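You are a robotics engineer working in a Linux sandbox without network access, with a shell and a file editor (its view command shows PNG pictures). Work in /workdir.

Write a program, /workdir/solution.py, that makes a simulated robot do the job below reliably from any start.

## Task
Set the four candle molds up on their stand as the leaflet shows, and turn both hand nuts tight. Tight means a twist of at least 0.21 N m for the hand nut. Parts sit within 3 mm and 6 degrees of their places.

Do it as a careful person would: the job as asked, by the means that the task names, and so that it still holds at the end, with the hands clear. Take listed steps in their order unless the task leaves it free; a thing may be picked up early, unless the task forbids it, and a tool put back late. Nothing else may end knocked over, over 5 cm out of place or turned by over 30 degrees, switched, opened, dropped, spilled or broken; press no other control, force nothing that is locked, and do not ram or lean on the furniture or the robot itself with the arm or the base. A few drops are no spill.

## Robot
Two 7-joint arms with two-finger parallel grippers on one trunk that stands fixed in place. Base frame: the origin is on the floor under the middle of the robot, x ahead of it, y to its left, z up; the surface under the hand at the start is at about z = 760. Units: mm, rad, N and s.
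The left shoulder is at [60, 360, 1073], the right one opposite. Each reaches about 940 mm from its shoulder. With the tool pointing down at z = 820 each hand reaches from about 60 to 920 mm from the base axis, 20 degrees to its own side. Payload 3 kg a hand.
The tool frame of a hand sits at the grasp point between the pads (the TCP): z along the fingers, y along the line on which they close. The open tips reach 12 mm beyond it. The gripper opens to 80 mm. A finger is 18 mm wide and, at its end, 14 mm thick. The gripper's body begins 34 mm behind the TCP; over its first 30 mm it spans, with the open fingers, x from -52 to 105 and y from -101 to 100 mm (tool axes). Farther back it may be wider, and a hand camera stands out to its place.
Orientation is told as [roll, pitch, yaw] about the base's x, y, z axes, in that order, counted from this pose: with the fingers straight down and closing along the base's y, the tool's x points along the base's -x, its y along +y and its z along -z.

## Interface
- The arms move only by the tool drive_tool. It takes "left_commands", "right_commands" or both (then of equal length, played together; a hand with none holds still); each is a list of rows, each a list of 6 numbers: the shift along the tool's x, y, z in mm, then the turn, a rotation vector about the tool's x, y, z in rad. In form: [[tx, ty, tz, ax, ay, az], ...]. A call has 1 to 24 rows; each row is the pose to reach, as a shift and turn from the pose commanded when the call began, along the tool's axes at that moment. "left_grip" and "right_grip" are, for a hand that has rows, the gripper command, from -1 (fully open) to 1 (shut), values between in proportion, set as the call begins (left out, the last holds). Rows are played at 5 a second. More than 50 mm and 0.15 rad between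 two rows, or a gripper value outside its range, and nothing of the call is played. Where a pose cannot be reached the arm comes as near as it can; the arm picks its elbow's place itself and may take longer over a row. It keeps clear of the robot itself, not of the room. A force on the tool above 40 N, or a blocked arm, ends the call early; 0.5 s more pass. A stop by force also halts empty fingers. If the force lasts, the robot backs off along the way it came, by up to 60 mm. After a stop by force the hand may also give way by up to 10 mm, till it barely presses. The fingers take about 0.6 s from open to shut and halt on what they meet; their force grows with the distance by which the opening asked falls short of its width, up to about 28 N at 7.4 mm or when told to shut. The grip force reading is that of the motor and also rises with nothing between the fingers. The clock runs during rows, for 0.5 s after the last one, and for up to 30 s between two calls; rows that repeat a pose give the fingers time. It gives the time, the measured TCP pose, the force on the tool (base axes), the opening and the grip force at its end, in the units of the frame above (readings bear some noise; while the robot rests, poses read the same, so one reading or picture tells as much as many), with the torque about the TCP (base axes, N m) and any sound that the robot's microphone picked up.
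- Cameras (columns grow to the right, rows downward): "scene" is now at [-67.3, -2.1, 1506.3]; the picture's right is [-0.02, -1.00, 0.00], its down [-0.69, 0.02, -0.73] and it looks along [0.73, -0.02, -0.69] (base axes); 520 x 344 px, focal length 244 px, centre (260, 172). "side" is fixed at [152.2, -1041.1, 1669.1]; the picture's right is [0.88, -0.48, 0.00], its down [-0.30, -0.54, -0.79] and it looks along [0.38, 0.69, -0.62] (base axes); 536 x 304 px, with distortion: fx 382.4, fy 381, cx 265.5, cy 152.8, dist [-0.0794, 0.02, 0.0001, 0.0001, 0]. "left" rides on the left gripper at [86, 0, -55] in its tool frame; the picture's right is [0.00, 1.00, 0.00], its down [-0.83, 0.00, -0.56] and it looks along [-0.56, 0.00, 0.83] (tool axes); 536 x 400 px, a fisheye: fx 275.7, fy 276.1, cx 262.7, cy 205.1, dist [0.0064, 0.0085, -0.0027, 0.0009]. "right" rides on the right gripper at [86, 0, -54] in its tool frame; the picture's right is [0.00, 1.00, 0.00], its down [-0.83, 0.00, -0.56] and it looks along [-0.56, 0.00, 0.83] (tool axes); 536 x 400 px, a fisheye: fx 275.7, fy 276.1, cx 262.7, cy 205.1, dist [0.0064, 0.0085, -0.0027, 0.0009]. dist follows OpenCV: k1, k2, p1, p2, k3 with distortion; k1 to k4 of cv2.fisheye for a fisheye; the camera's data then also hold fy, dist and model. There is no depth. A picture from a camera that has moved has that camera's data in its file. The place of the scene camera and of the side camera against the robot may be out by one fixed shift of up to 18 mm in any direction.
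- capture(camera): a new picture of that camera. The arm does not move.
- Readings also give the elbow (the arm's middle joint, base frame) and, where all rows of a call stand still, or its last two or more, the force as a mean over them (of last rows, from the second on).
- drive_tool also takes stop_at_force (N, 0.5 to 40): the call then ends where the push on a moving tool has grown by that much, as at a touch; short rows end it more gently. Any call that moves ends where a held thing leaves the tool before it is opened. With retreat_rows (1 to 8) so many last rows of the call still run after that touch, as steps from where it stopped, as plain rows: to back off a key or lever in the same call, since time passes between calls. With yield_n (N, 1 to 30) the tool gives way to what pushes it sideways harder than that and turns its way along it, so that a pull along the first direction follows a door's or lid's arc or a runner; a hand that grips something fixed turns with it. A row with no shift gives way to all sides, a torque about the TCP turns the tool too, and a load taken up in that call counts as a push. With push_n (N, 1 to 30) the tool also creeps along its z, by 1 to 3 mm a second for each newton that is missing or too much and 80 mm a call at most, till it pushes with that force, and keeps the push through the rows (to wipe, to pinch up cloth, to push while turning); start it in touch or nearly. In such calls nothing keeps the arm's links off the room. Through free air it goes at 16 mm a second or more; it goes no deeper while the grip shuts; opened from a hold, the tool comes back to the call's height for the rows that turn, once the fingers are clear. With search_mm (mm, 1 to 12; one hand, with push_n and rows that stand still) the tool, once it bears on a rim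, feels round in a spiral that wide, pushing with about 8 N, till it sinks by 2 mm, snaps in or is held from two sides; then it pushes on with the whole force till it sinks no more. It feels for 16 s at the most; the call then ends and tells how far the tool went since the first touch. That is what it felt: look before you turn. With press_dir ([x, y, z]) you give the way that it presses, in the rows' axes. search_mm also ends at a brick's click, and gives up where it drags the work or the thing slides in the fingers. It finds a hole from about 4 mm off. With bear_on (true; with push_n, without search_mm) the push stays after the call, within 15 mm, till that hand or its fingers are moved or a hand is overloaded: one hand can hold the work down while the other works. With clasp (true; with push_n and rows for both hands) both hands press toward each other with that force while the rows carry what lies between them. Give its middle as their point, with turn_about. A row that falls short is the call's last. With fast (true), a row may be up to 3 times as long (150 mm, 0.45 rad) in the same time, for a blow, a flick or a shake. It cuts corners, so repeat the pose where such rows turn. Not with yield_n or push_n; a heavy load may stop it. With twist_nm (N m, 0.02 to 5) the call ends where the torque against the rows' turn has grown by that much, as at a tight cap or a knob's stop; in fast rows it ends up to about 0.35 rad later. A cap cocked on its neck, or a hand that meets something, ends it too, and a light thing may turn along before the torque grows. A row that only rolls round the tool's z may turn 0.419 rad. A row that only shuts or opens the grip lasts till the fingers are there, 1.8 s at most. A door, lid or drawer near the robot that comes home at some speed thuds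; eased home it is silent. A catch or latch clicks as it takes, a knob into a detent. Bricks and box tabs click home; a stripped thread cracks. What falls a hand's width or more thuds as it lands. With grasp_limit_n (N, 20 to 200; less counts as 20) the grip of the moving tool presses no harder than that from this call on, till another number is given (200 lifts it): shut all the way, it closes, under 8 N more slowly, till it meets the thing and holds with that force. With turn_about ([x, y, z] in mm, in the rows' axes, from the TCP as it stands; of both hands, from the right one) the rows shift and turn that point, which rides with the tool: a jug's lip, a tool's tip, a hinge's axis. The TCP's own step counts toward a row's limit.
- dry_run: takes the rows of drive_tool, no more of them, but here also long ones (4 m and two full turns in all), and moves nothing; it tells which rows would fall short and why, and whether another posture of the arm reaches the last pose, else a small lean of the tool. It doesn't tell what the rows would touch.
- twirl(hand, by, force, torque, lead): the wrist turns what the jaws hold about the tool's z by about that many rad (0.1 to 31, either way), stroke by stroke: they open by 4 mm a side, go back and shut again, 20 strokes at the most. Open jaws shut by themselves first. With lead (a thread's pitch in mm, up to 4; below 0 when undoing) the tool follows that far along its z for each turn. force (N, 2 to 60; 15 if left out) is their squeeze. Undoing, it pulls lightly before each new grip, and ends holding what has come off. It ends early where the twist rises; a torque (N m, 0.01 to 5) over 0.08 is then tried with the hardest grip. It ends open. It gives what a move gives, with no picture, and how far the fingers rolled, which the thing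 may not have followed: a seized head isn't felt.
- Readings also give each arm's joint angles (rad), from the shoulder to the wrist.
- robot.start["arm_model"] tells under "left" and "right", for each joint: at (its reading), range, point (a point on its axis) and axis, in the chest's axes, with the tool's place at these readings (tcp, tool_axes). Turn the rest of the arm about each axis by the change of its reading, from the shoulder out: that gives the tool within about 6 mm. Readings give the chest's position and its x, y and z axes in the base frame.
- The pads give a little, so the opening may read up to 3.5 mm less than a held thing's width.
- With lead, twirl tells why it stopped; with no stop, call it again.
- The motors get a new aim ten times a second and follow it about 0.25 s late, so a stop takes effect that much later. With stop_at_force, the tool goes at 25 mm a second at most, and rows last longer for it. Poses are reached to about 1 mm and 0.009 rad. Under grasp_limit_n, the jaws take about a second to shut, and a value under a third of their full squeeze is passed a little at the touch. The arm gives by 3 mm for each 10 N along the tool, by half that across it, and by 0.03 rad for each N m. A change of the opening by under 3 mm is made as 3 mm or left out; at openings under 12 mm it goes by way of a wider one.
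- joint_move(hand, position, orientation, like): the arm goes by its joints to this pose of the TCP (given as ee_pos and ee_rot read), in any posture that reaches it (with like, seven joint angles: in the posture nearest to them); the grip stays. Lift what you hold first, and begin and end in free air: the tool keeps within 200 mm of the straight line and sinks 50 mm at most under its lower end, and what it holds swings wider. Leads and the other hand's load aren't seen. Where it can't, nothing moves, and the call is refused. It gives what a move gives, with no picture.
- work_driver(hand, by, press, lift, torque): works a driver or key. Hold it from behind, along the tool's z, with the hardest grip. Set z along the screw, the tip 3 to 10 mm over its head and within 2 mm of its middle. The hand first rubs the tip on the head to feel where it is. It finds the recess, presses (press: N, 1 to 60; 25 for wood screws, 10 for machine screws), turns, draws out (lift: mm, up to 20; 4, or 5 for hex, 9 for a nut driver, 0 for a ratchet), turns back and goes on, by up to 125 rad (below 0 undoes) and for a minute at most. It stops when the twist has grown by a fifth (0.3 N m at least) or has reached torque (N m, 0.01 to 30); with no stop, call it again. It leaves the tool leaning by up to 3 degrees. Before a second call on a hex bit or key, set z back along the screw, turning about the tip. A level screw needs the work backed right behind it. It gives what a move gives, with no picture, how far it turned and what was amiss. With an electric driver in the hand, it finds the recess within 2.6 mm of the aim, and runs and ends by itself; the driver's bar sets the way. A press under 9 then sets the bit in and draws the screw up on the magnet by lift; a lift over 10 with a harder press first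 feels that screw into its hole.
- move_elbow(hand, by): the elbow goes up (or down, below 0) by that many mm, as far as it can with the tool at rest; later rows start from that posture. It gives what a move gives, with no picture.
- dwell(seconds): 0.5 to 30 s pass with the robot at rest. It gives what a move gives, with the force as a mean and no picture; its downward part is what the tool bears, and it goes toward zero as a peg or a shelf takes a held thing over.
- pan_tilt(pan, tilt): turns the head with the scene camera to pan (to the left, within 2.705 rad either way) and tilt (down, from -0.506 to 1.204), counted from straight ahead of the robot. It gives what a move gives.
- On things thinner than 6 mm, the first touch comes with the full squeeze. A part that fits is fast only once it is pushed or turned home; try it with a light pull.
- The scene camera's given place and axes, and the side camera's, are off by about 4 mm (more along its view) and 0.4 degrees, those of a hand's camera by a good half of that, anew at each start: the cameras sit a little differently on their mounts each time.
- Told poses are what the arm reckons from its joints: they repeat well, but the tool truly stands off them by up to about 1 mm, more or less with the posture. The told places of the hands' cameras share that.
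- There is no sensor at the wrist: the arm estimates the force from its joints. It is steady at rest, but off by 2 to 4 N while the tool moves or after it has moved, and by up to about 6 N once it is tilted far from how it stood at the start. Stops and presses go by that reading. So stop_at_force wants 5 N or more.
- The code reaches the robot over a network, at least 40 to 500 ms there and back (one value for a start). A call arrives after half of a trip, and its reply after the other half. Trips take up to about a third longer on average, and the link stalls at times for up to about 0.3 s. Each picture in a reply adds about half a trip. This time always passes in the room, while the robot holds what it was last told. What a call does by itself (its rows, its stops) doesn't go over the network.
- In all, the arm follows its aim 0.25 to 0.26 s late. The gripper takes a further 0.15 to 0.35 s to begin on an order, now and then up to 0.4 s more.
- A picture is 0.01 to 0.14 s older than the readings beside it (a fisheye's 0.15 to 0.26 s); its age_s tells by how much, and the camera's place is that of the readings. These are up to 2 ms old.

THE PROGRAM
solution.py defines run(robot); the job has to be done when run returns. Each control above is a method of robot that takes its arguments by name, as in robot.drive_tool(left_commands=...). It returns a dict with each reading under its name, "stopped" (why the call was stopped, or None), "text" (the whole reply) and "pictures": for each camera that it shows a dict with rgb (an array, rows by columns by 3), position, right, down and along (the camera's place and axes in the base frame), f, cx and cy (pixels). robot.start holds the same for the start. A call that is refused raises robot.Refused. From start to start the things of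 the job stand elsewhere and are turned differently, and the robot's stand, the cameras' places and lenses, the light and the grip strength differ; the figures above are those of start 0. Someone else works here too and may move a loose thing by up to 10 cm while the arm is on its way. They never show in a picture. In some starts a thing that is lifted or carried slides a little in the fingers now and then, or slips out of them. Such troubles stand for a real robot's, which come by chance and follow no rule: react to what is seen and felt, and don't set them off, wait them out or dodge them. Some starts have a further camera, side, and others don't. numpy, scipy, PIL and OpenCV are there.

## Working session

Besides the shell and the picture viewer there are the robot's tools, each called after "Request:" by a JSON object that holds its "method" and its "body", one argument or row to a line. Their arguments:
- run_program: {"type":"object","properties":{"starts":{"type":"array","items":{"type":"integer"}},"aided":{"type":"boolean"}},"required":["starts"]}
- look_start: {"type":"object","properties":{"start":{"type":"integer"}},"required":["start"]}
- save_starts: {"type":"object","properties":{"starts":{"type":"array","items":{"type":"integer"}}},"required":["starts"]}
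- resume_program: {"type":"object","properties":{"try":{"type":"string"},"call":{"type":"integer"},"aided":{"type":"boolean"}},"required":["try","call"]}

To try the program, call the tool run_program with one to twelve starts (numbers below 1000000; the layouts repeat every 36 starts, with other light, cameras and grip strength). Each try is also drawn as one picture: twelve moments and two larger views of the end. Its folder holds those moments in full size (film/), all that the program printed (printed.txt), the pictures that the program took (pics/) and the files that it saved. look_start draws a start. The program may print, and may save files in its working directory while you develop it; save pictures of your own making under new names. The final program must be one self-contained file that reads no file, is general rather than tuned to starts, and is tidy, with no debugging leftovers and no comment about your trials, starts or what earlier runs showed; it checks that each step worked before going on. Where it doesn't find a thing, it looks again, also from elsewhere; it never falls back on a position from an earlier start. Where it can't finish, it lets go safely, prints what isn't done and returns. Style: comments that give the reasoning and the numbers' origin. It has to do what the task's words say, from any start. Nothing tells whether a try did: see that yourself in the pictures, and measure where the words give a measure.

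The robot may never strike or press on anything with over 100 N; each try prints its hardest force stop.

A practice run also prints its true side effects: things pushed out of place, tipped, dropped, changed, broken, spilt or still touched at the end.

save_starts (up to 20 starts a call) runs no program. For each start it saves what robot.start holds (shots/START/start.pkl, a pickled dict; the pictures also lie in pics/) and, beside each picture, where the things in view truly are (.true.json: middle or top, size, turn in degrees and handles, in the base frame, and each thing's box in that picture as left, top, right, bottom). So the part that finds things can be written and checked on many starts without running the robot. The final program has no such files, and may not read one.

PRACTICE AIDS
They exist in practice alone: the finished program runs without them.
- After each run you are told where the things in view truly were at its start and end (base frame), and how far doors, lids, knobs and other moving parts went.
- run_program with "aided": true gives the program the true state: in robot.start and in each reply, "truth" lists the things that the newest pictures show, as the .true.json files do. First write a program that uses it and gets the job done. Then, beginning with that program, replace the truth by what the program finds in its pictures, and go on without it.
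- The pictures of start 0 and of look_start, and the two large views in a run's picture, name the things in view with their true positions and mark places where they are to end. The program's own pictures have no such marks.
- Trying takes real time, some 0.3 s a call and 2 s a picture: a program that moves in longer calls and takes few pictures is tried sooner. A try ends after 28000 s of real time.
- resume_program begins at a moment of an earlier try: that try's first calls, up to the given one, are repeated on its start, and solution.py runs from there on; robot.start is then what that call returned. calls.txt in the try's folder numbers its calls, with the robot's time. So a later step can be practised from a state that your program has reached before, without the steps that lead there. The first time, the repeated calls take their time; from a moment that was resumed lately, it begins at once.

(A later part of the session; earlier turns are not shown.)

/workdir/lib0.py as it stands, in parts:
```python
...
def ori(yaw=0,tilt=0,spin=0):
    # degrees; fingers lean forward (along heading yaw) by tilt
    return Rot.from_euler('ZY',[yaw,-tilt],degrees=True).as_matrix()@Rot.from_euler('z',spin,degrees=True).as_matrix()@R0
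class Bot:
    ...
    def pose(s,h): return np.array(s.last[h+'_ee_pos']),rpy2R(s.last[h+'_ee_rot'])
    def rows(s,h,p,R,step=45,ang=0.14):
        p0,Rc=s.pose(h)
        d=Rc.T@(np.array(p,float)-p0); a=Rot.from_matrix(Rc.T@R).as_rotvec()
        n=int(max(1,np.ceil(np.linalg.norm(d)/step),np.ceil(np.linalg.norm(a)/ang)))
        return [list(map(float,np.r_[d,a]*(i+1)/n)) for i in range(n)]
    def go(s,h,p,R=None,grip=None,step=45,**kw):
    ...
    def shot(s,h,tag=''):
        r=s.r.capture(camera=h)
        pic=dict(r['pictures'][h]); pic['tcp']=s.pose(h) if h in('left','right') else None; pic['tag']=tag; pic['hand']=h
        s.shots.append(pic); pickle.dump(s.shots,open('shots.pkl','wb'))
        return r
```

View /workdir/v/a.png

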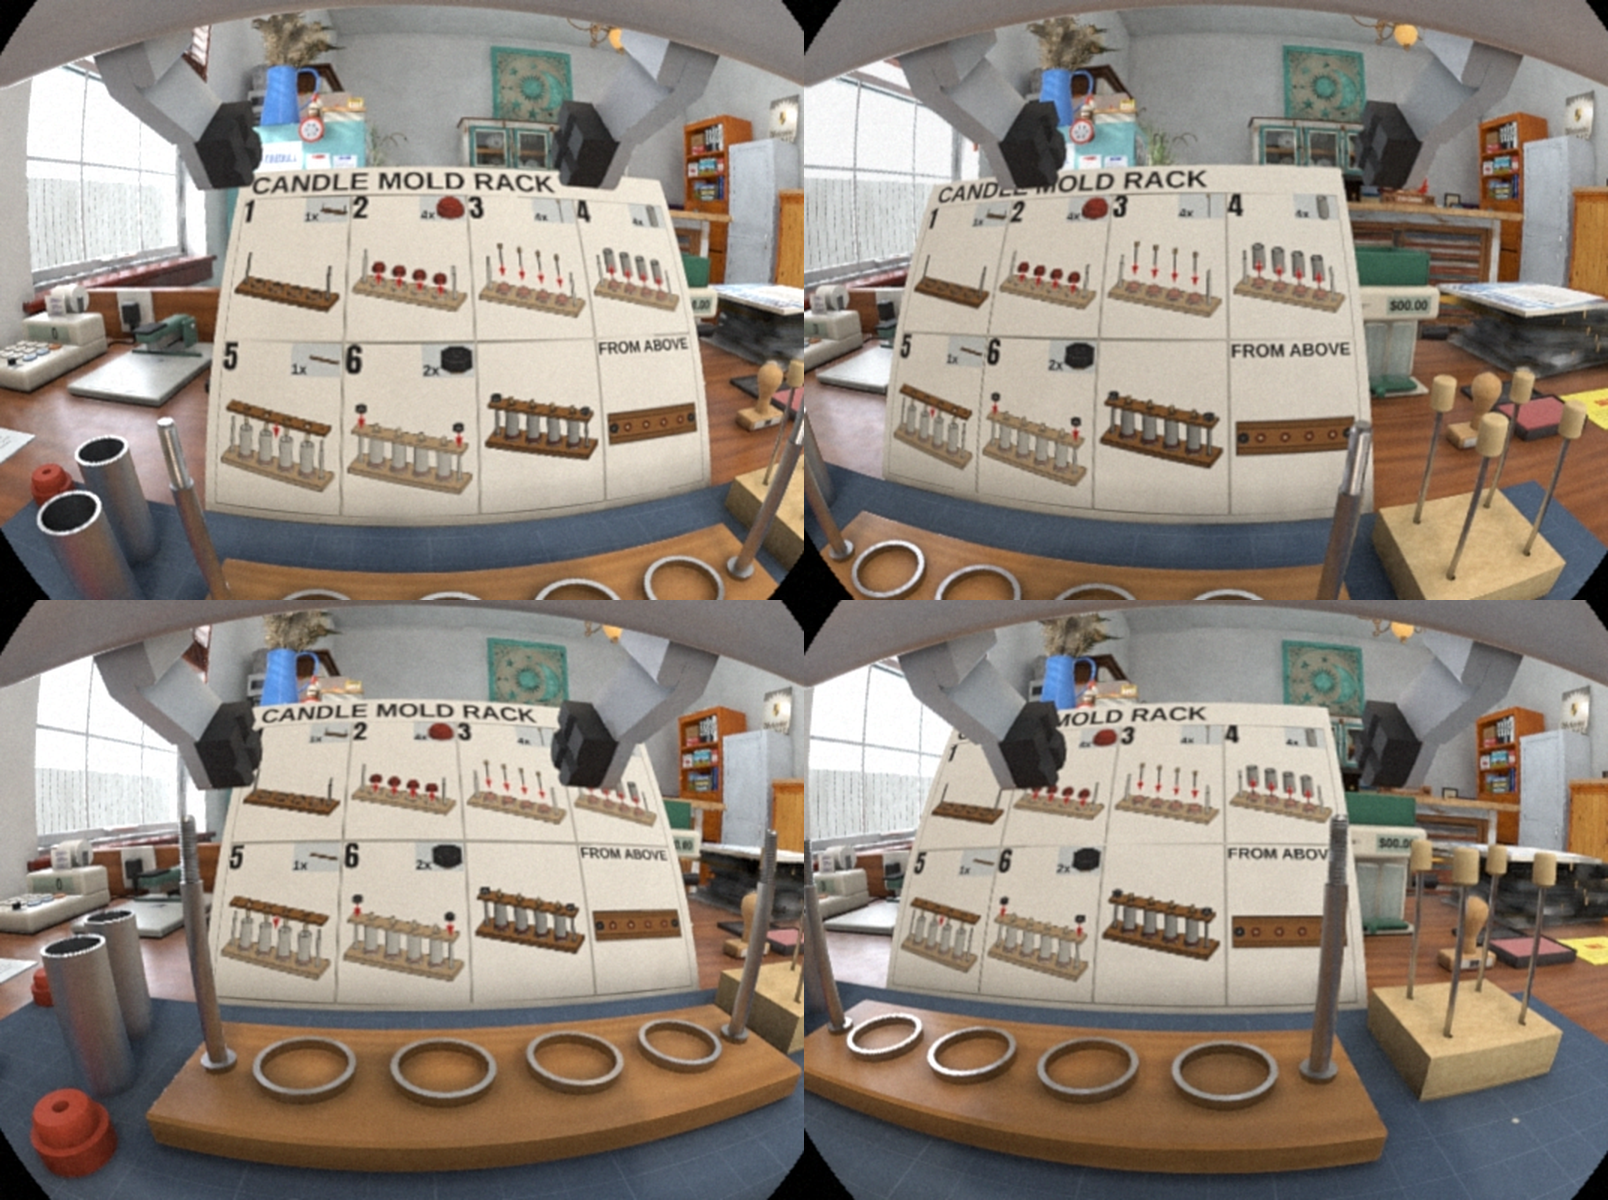

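View /workdir/v/b.png

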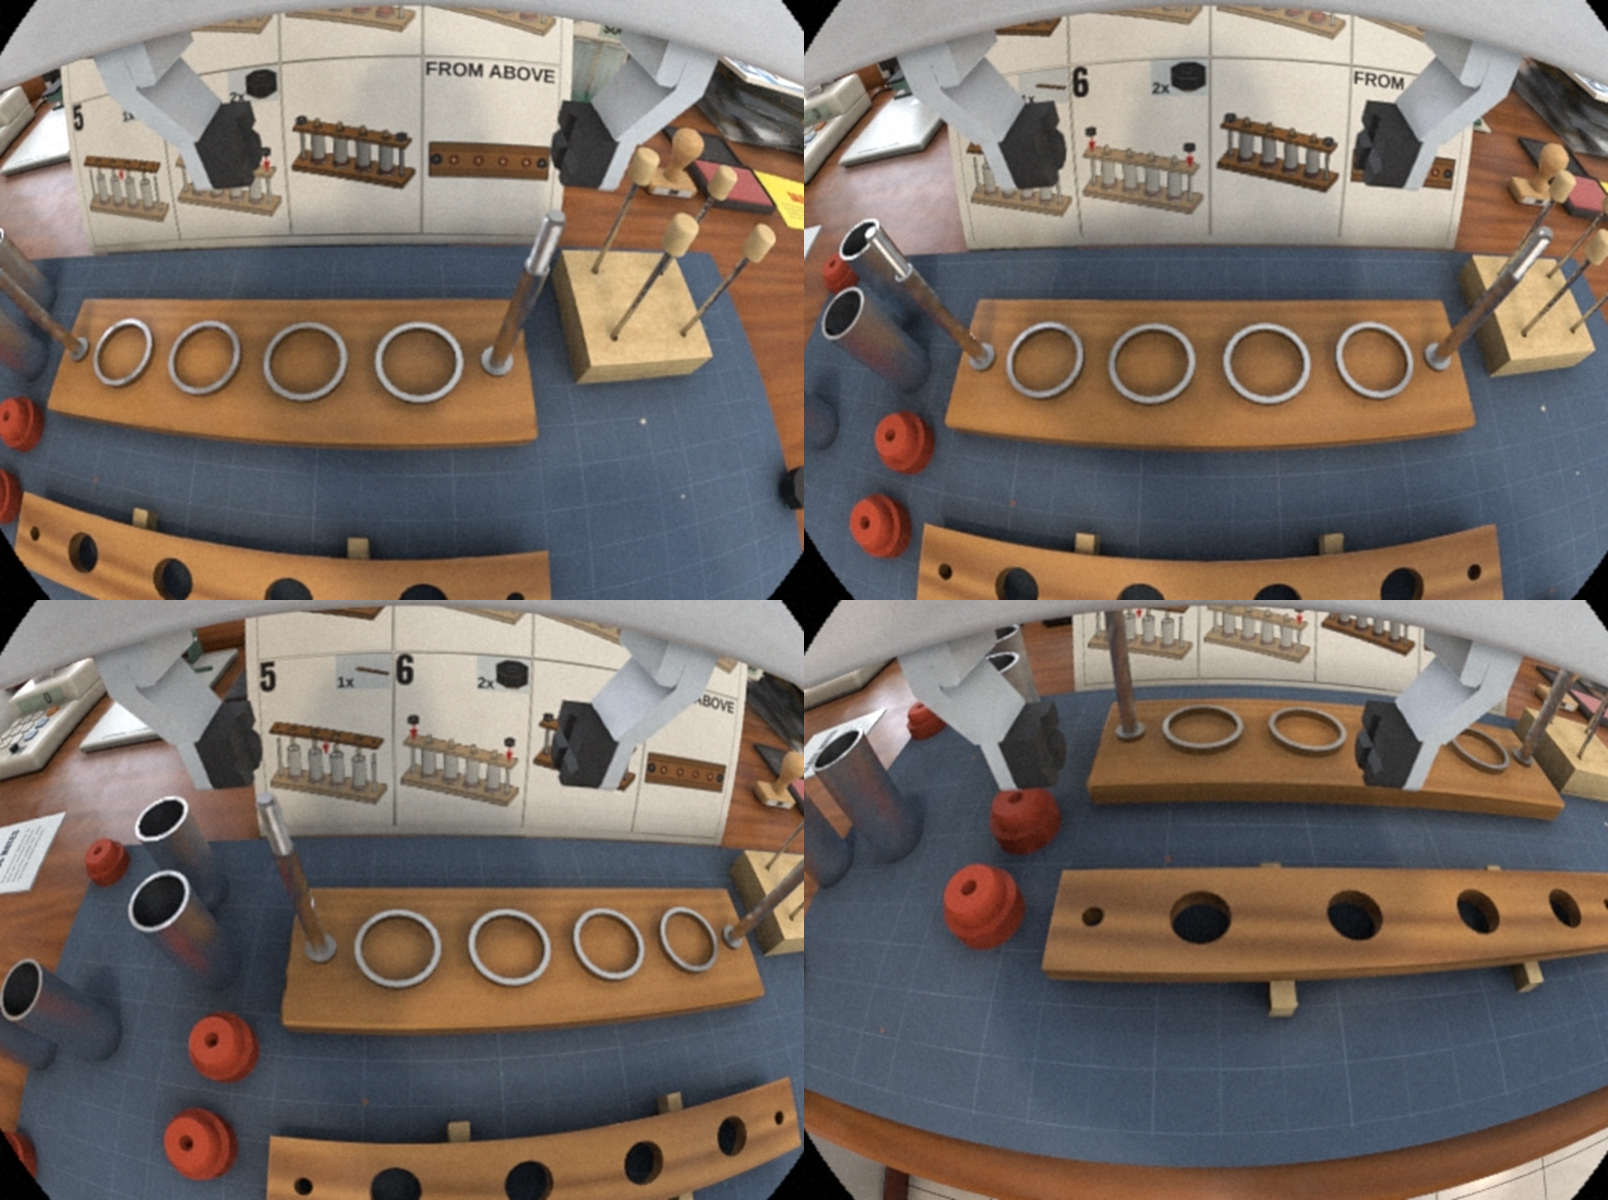

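View /workdir/v/c.png

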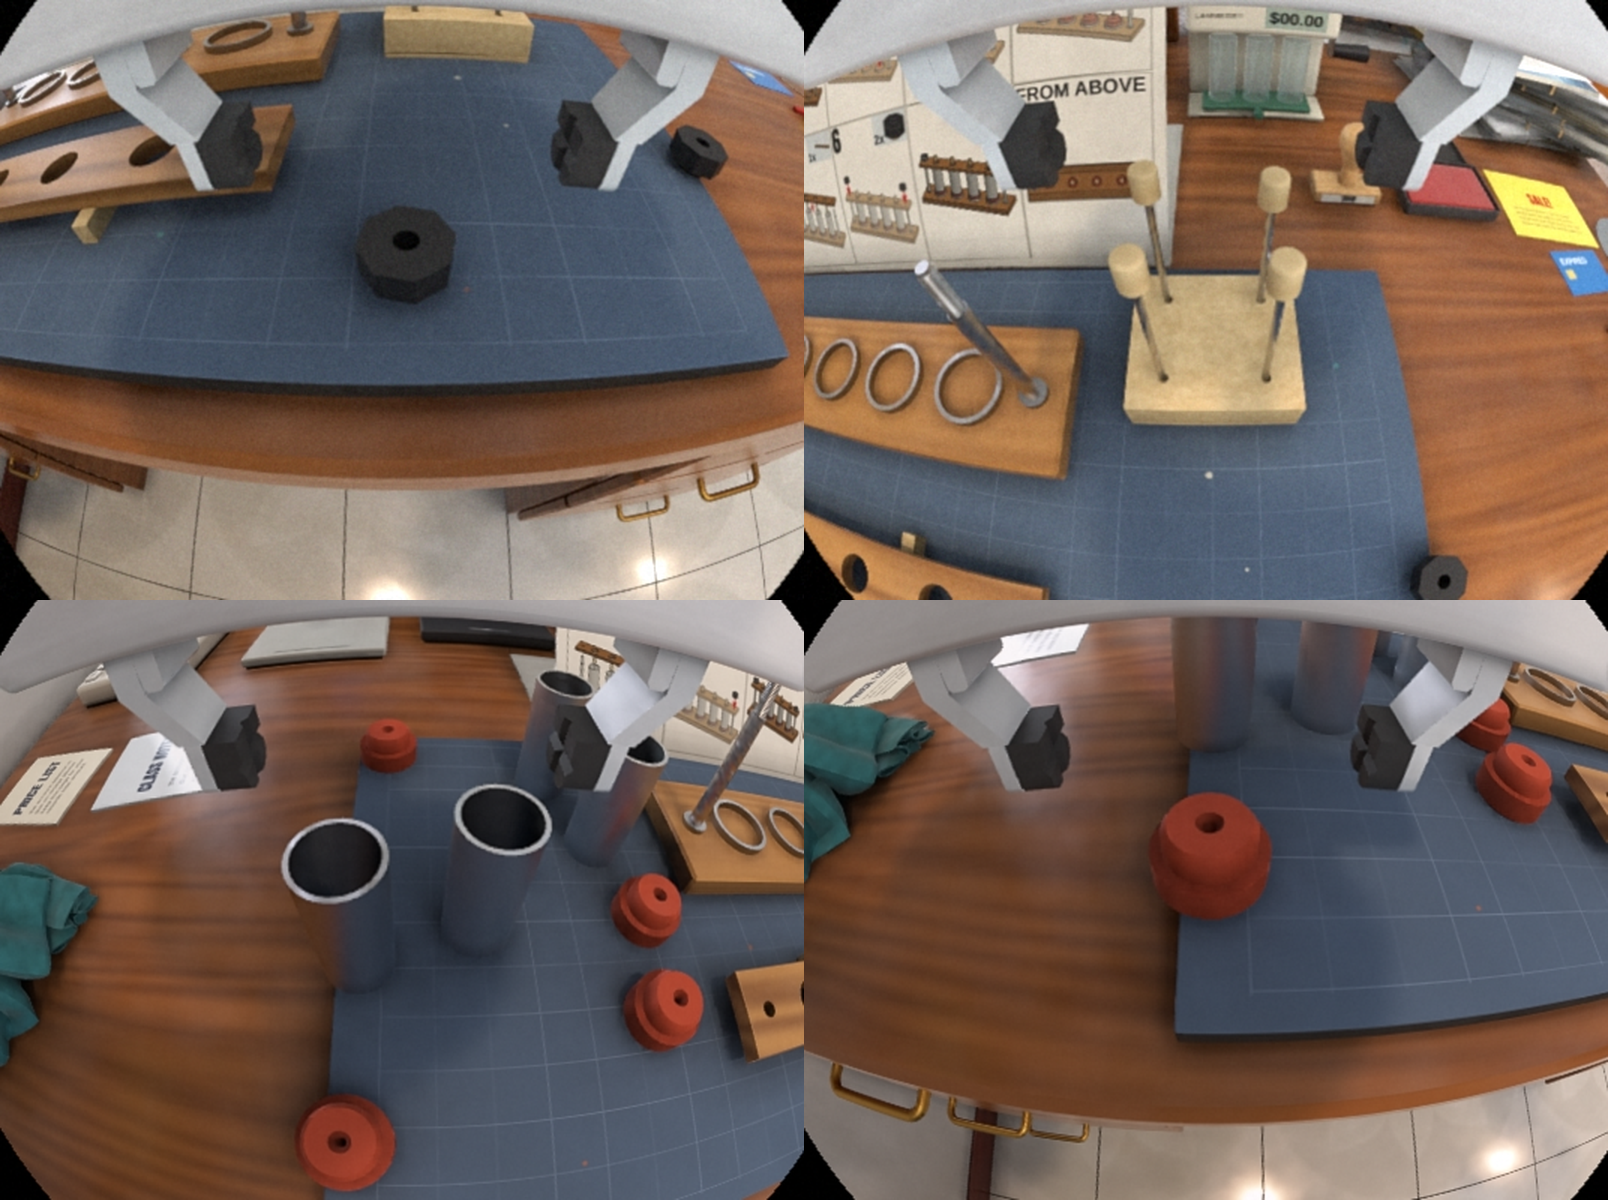

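```bash
cd /workdir; cat > cam.py <<'E'
import numpy as np, cv2
class Cam:
    def __init__(s,pic,dp=(0,0,0),dr=(0,0,0)):
        from scipy.spatial.transform import Rotation as Rot
        s.rgb=pic['rgb']; R=np.array([pic['right'],pic['down'],pic['along']],float).T
        u,_,v=np.linalg.svd(R); R=u@v
        s.p=np.array(pic['position'],float)+R@np.array(dp,float); s.R=R@Rot.from_rotvec(dr).as_matrix()
        s.f=np.array([pic['f'],pic.get('fy',pic['f'])]); s.c=np.array([pic['cx'],pic['cy']]); s.k=np.array(pic.get('dist',[0,0,0,0]),float); s.model=pic.get('model')
    def proj(s,P):
        q=(np.asarray(P,float)-s.p)@s.R
        if s.model=='fisheye':
            r=np.hypot(q[...,0],q[...,1])+1e-12; t=np.arctan2(r,q[...,2]); t2=t*t
            d=t*(1+t2*(s.k[0]+t2*(s.k[1]+t2*(s.k[2]+t2*s.k[3]))))
            return q[...,:2]*(d/r)[...,None]*s.f+s.c
        x=q[...,:2]/q[...,2:]
        r2=(x*x).sum(-1,keepdims=True)
        return x*(1+s.k[0]*r2+s.k[1]*r2*r2)*s.f+s.c
    def ray(s,uv):
        x=(np.asarray(uv,float)-s.c)/s.f; d=np.hypot(x[...,0],x[...,1])+1e-12; t=d.copy()
        for _ in range(6):
            t2=t*t; t=d/(1+t2*(s.k[0]+t2*(s.k[1]+t2*(s.k[2]+t2*s.k[3]))))
        q=np.concatenate([x*(np.sin(t)/d)[...,None],np.cos(t)[...,None]],-1)
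        return q@s.R.T
    def hit(s,uv,z):
        r=s.ray(uv); return s.p+r*((z-s.p[2])/r[...,2])[...,None]
    def sample(s,P):
        uv=s.proj(P).astype(np.float32)
        return cv2.remap(s.rgb,uv[...,0],uv[...,1],cv2.INTER_CUBIC)
    def top(s,x0,x1,y0,y1,z,res=0.5):
        X,Y=np.meshgrid(np.arange(x1,x0,-res),np.arange(y1,y0,-res),indexing='ij')
        return s.sample(np.stack([X,Y,np.full_like(X,z)],-1))
    def front(s,x,y0,y1,z0,z1,res=0.5):
        Z,Y=np.meshgrid(np.arange(z1,z0,-res),np.arange(y1,y0,-res),indexing='ij')
        return s.sample(np.stack([np.full_like(Z,x),Y,Z],-1))
def grid(im,a1,b1,res,step=10):
    im=im.copy()
    for i in range(im.shape[0]):
        v=a1-i*res
        if abs(v/step-round(v/step))<1e-6:
            im[i,:12]=(255,255,0); cv2.putText(im,str(int(round(v))),(12,i+4),0,0.35,(255,255,0))
    for j in range(im.shape[1]):
        v=b1-j*res
        if abs(v/step-round(v/step))<1e-6:
            im[:8,j]=(255,255,0)
            if round(v/step)%2==0: cv2.putText(im,str(int(round(v))),(j-12,20),0,0.35,(255,255,0))
    return im
E
python3 -c "
import pickle
from cam import *
from PIL import Image
S=pickle.load(open('runs/003_start0/shots.pkl','rb'))
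ims=[grid(Cam(S[i]).top(740,860,-340,20,792,0.25),860,20,0.25) for i in (5,7,3)]
Image.fromarray(np.vstack(ims)).save('v/a.png')
"
```

```text
(no output)
```

View /workdir/v/a.png

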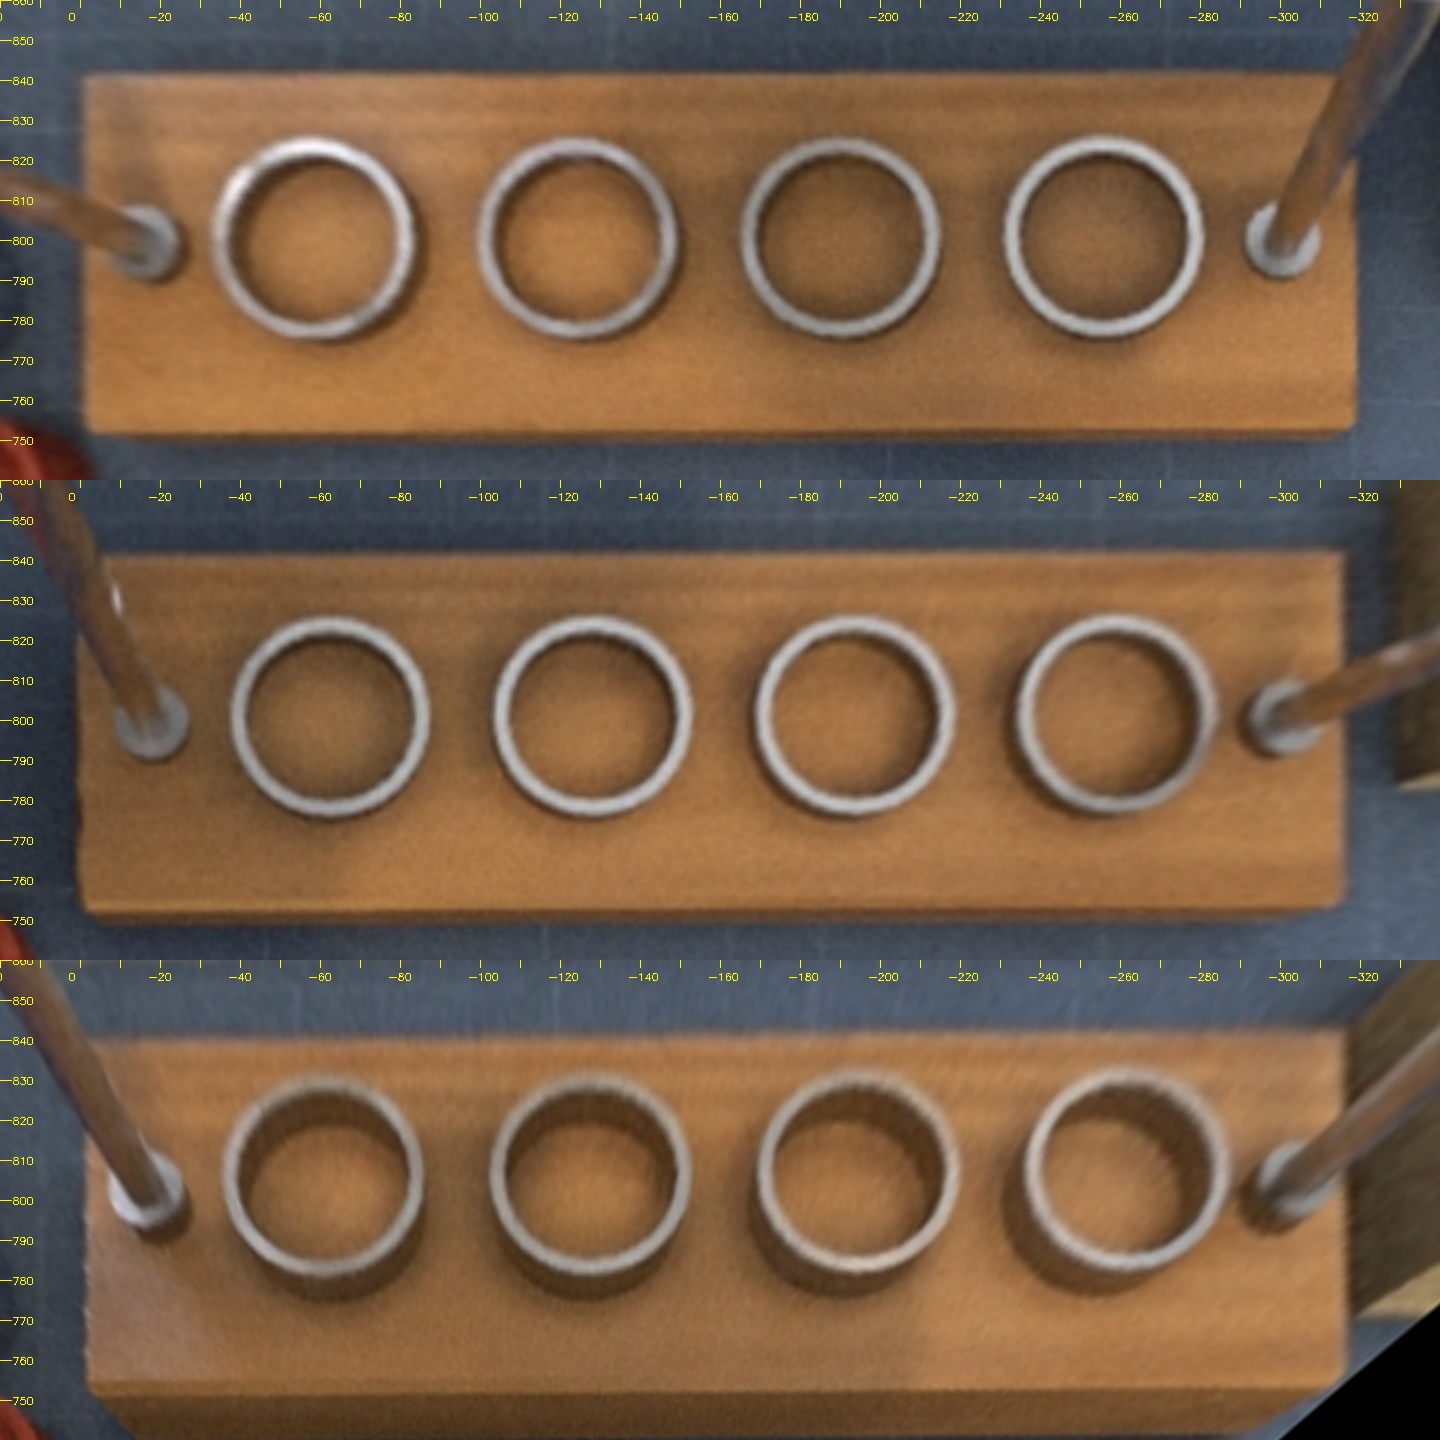

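```bash
cd /workdir; python3 -c "
import pickle
from cam import *
from PIL import Image
S=pickle.load(open('runs/003_start0/shots.pkl','rb'))
r=0.2
ims=[grid(Cam(S[3]).front(800,-50,10,770,930,r),930,10,r), grid(Cam(S[1]).front(800,-50,10,770,930,r),930,10,r), grid(Cam(S[4]).front(800,-330,-270,770,930,r),930,-270,r),grid(Cam(S[2]).front(800,-330,-270,770,930,r),930,-270,r),grid(Cam(S[4]).front(812,-400,-340,770,930,r),930,-340,r)]
Image.fromarray(np.hstack(ims)).save('v/a.png')
r=0.125
ims=[grid(Cam(S[16]).front(632,160,230,760,830,r),830,230,r),grid(Cam(S[15]).top(600,670,160,230,797,r),670,230,r),grid(Cam(S[10]).top(580,650,-400,-330,789,r),650,-330,r)]
ims2=[grid(Cam(S[14]).top(680,750,160,230,852,r),750,230,r),grid(Cam(S[8]).top(640,710,-80,-10,794,r),710,-10,r),grid(Cam(S[14]).top(600,670,160,230,797,r),670,230,r)]
Image.fromarray(np.vstack([np.hstack(ims),np.hstack(ims2)])).save('v/b.png')
"
```

```text
(no output)
```

View /workdir/v/a.png

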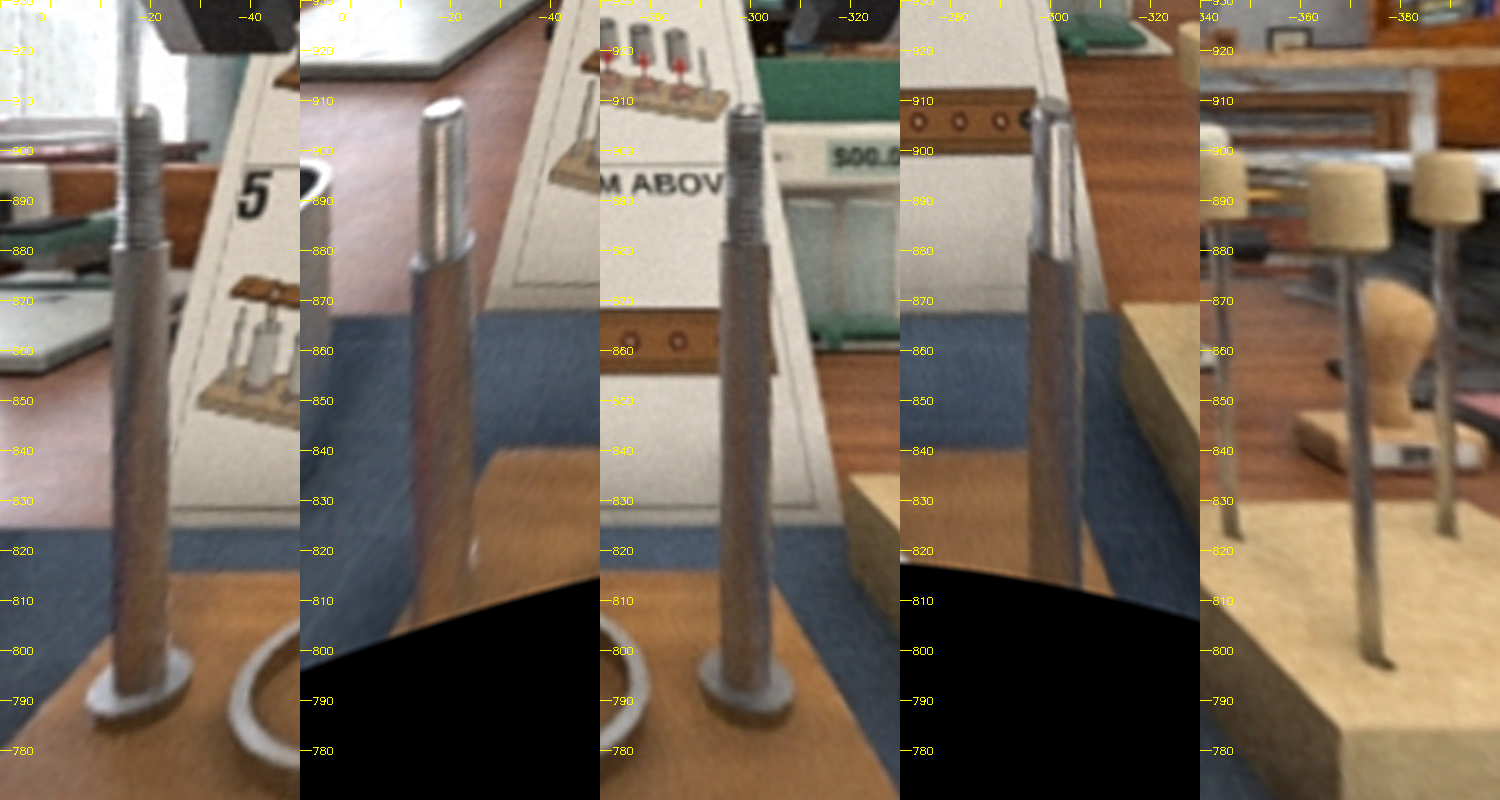

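View /workdir/v/b.png

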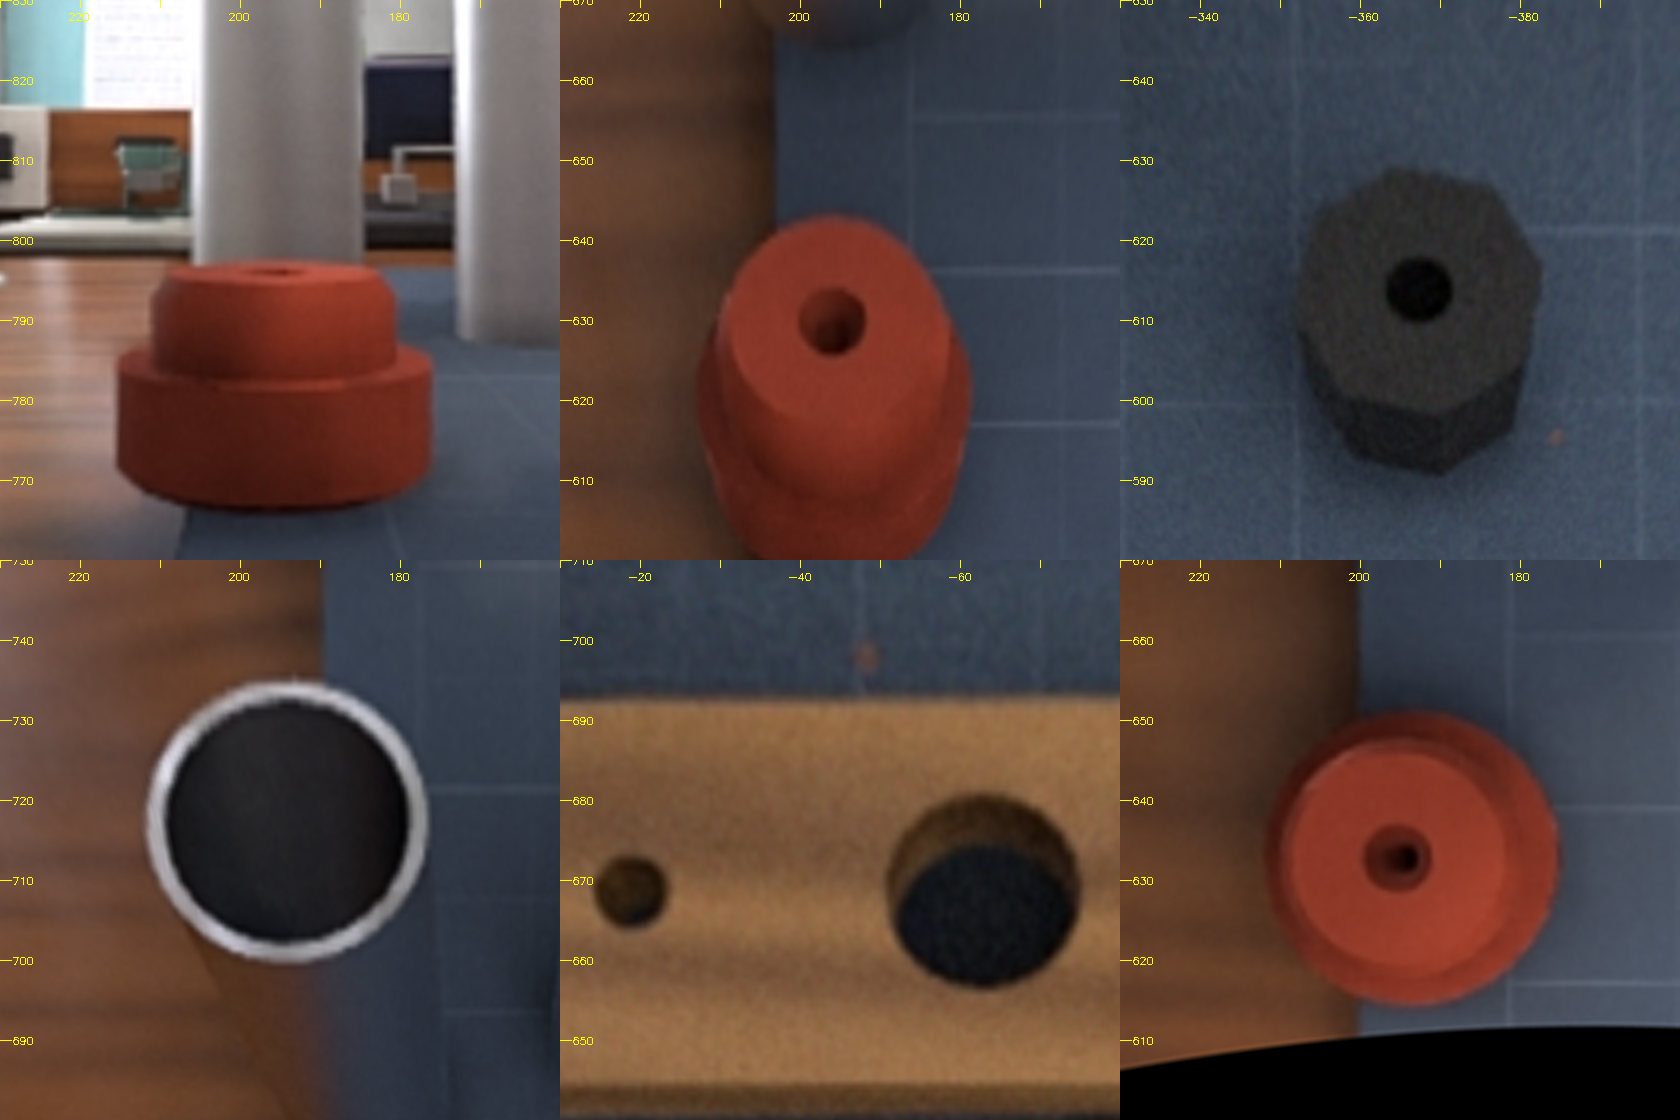

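```bash
cd /workdir; cat lib0.py > solution.py; cat >> solution.py <<'E'
def wrist(h,p,R):
    S=np.array([60,360 if h=='left' else -360,1073.]); z=R[:,2]; d=np.array(p)-207*z-S; a=d@z
    return np.hypot(a,np.linalg.norm(d-a*z)-88)
def run(robot):
    b=Bot(robot)
    b.go('right',[600,-130,1060],ori(0,0))
    b.go('left',[600,130,1130],ori(-90,56))
    for sp in (0,45,90,135,180,-90):
        if sp==-90: b.go('right',[600,-130,1060],ori(0,0,90)); b.go('right',[600,-130,1060],ori(0,0,0))
        r=b.go('right',[600,-130,1060],ori(0,0,sp)); print(r['right_joint angles'])
        b.shot('left','hand'); b.shots[-1]['other']=b.pose('right')
        if sp==90:
            b.go('right',[600,-130,1060],ori(0,0,sp),grip=0.1,step=1)
            b.shot('left','hand'); b.shots[-1]['other']=b.pose('right')
            b.go('right',[600,-130,1060],ori(0,0,sp),grip=-1,step=1)
    b.shot('right')
    b.go('left',[500,300,1100],ori(0,0))
    b.go('right',[700,-130,1000],ori(0,0))
    # small moves
    for i in range(4):
        r=robot.drive_tool(right_commands=[[0]*6]); print('still',r['right_ee_pos'],r['right_ee_rot'],r['right_contact_force'])
    for i in range(8):
        r=robot.drive_tool(right_commands=[[0,0.5,0,0,0,0]]); print('y+.5',r['right_ee_pos'],r['right_ee_rot'],r['right_contact_force'])
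    for i in range(6):
        r=robot.drive_tool(right_commands=[[0,-0.5,0,0,0,0]]); print('y-.5',r['right_ee_pos'],r['right_ee_rot'],r['right_contact_force'])
    for i in range(6):
        r=robot.drive_tool(right_commands=[[0,0,5*(k+1)/2,0,0,0] for k in range(2)]); print('z5',r['right_ee_pos'],r['right_ee_rot'],r['right_contact_force'])
    for i in range(6):
        r=robot.drive_tool(right_commands=[[0,0,-5*(k+1)/2,0,0,0] for k in range(2)]); print('z-5',r['right_ee_pos'],r['right_ee_rot'],r['right_contact_force'])
    for i in range(3):
        r=robot.dwell(seconds=1); print('dwell',r['right_ee_pos'],r['right_ee_rot'],r['right_contact_force'])
    b.last=r
    for i in range(3): b.go('right',[700,-130,1000],ori(0,0))
    b.go('right',[760,-20,960],ori(0,0))
    for x in (780,785,790,795,800):
        print(x,wrist('right',[x,-20,960],ori()),robot.dry_run(right_commands=b.rows('right',[x,-20,960],ori(0,0)))['text'])
    for x in (775,780,785,790,795,800):
        r=b.go('right',[x,-20,960],ori()); print(r['right_joint angles'])
    for t in (2,4,6,8):
        r=b.go('right',[800,-20,960],ori(25,t)); print(r['right_joint angles'],wrist('right',[800,-20,960],ori(25,t)))
E
```

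```text
(no output)
```

Request:
{"method": "run_program", "body": {
  "starts": [0]
}}

```text
start 0: the program ran to its end; ended at 97 s after 74 calls; force stops 0; side effects: none; picture: runs/004_start0/film.png
truly, at the start (base frame, mm): mold plug middle [741.0, 36.0, 784.0], turned -178.0 degrees; wick pin middle [860.0, -373.0, 837.0], turned -90.0 degrees; mold tube middle [853.0, 77.0, 812.0], turned 93.0 degrees; mold plug middle [878.0, 184.0, 784.0], turned 102.0 degrees; wick pin middle [858.0, -428.0, 837.0], turned -90.0 degrees; mold tube middle [738.0, 135.0, 812.0], turned -97.0 degrees; mold plug middle [683.0, 43.0, 784.0], turned -7.0 degrees; wick pin middle [812.0, -373.0, 837.0], turned -90.0 degrees; mold tube middle [795.0, 55.0, 812.0], turned -90.0 degrees; mold plug middle [632.0, 195.0, 784.0], turned 77.0 degrees; wick pin middle [811.0, -428.0, 837.0], turned -90.0 degrees; mold tube middle [719.0, 194.0, 812.0], turned 86.0 degrees; clamp bar middle [670.0, -160.0, 789.0], turned -90.0 degrees; hand nut middle [615.0, -369.0, 780.0], turned -125.0 degrees; hand nut middle [689.0, -523.0, 780.0], turned 98.0 degrees; blue project board middle [740.0, -160.0, 780.0], turned -90.0 degrees
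truly, at the end (base frame, mm): mold plug middle [741.0, 36.0, 784.0], turned -178.0 degrees; wick pin middle [860.0, -373.0, 837.0], turned -90.0 degrees; mold tube middle [853.0, 77.0, 812.0], turned 93.0 degrees; mold plug middle [878.0, 184.0, 784.0], turned 102.0 degrees; wick pin middle [858.0, -428.0, 837.0], turned -90.0 degrees; mold tube middle [738.0, 135.0, 812.0], turned -97.0 degrees; mold plug middle [683.0, 43.0, 784.0], turned -7.0 degrees; wick pin middle [812.0, -373.0, 837.0], turned -90.0 degrees; mold tube middle [795.0, 55.0, 812.0], turned -90.0 degrees; mold plug middle [632.0, 195.0, 784.0], turned 77.0 degrees; wick pin middle [811.0, -428.0, 837.0], turned -90.0 degrees; mold tube middle [719.0, 194.0, 812.0], turned 86.0 degrees; clamp bar middle [670.0, -160.0, 789.0], turned -90.0 degrees; hand nut middle [615.0, -369.0, 780.0], turned -125.0 degrees; hand nut middle [689.0, -523.0, 780.0], turned 98.0 degrees; mold stand middle [800.0, -160.0, 841.0], turned -90.0 degrees
 None t 82.1
go right [760 -20 960] err [-1.3  0.8 -0.2] rot [-0.002  0.007  0.007] F [-0.5, -0.9, -0.6] gap 80.1 stop None t 83.6
780 714.4519257226084 every row is in reach
785 718.9369335472652 every row is in reach
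790 723.4280088895997 every row is in reach
795 727.925050863415 right hand would fall short: row 1 (row 1: the arm is stretched; short by 9.0 mm and 0.0 rad; no clear posture reaches the last pose from here; it does with the tool turned by [0.367, -0.367, 0.0] rad about the base axes)
800 732.4279606736922 right hand would fall short: row 1 (row 1: the arm is stretched; short by 14.0 mm and 0.0 rad; no clear posture reaches the last pose from here; it does with the tool turned by [0.367, -0.367, 0.0] rad about the base axes)
go right [775 -20 960] err [ 0.9 -1.4  0.4] rot [ 0.007 -0.004 -0.002] F [-0.9, -1.1, -0.5] gap 80.1 stop None t 86.5
[0.356, 1.004, 0.182, 0.805, -0.152, 1.337, 0.492]
go right [780 -20 960] err [-0.3  0.1  0. ] rot [-0.002  0.003 -0.004] F [0.3, -0.7, -1.3] gap 80.1 stop None t 87.6
[0.372, 1.073, 0.175, 0.679, -0.155, 1.403, 0.487]
go right [785 -20 960] err [-0.4 -0.1 -0.4] rot [-0.     0.002  0.006] F [-1.0, -0.8, -0.9] gap 80.1 stop None t 88.8
[0.386, 1.143, 0.164, 0.552, -0.15, 1.456, 0.466]
go right [790 -20 960] err [-4.3 -0.4  0.2] rot [ 0.002 -0.002  0.005] F [1.1, -0.3, -0.1] gap 80.1 stop None t 89.9
[0.389, 1.168, 0.162, 0.503, -0.148, 1.475, 0.463]
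go right [795 -20 960] err [-9.3 -0.6  0.4] rot [ 0.001 -0.002 -0.003] F [1.7, -0.9, -2.2] gap 80.1 stop None t 91.0
[0.394, 1.15, 0.141, 0.532, -0.129, 1.461, 0.469]
go right [800 -20 960] err [-13.5  -1.1  -0.2] rot [ 0.001 -0.002 -0.003] F [0.3, 0.1, -1.5] gap 80.1 stop None t 92.0
[0.398, 1.18, 0.134, 0.482, -0.124, 1.482, 0.464]
go right [800 -20 960] err [-10.5  -1.1  -0.7] rot [-0.004  0.021 -0.27 ] F [0.3, 0.7, 0.9] gap 80.1 stop None t 93.2
[0.4, 1.211, 0.14, 0.424, -0.134, 1.494, 0.291] 724.9099479509555
go right [800 -20 960] err [ 0.2 -0.2  0. ] rot [ 0.001 -0.003 -0.001] F [-1.5, -0.7, -0.3] gap 80.1 stop None t 94.5
[0.37, 1.112, 0.168, 0.625, -0.155, 1.34, 0.035] 717.483875638909
go right [800 -20 960] err [-0.1  0.6  0.3] rot [-0.001  0.002 -0.003] F [0.1, -1.1, -1.3] gap 80.1 stop None t 95.7
[0.354, 1.035, 0.173, 0.773, -0.157, 1.241, 0.045] 710.1618160985929
go right [800 -20 960] err [-0.1 -0.9  0. ] rot [ 0.001 -0.001  0.005] F [-0.3, -0.1, -1.8] gap 80.1 stop None t 96.7
[0.337, 0.967, 0.178, 0.909, -0.159, 1.136, 0.045] 702.956078263412
```

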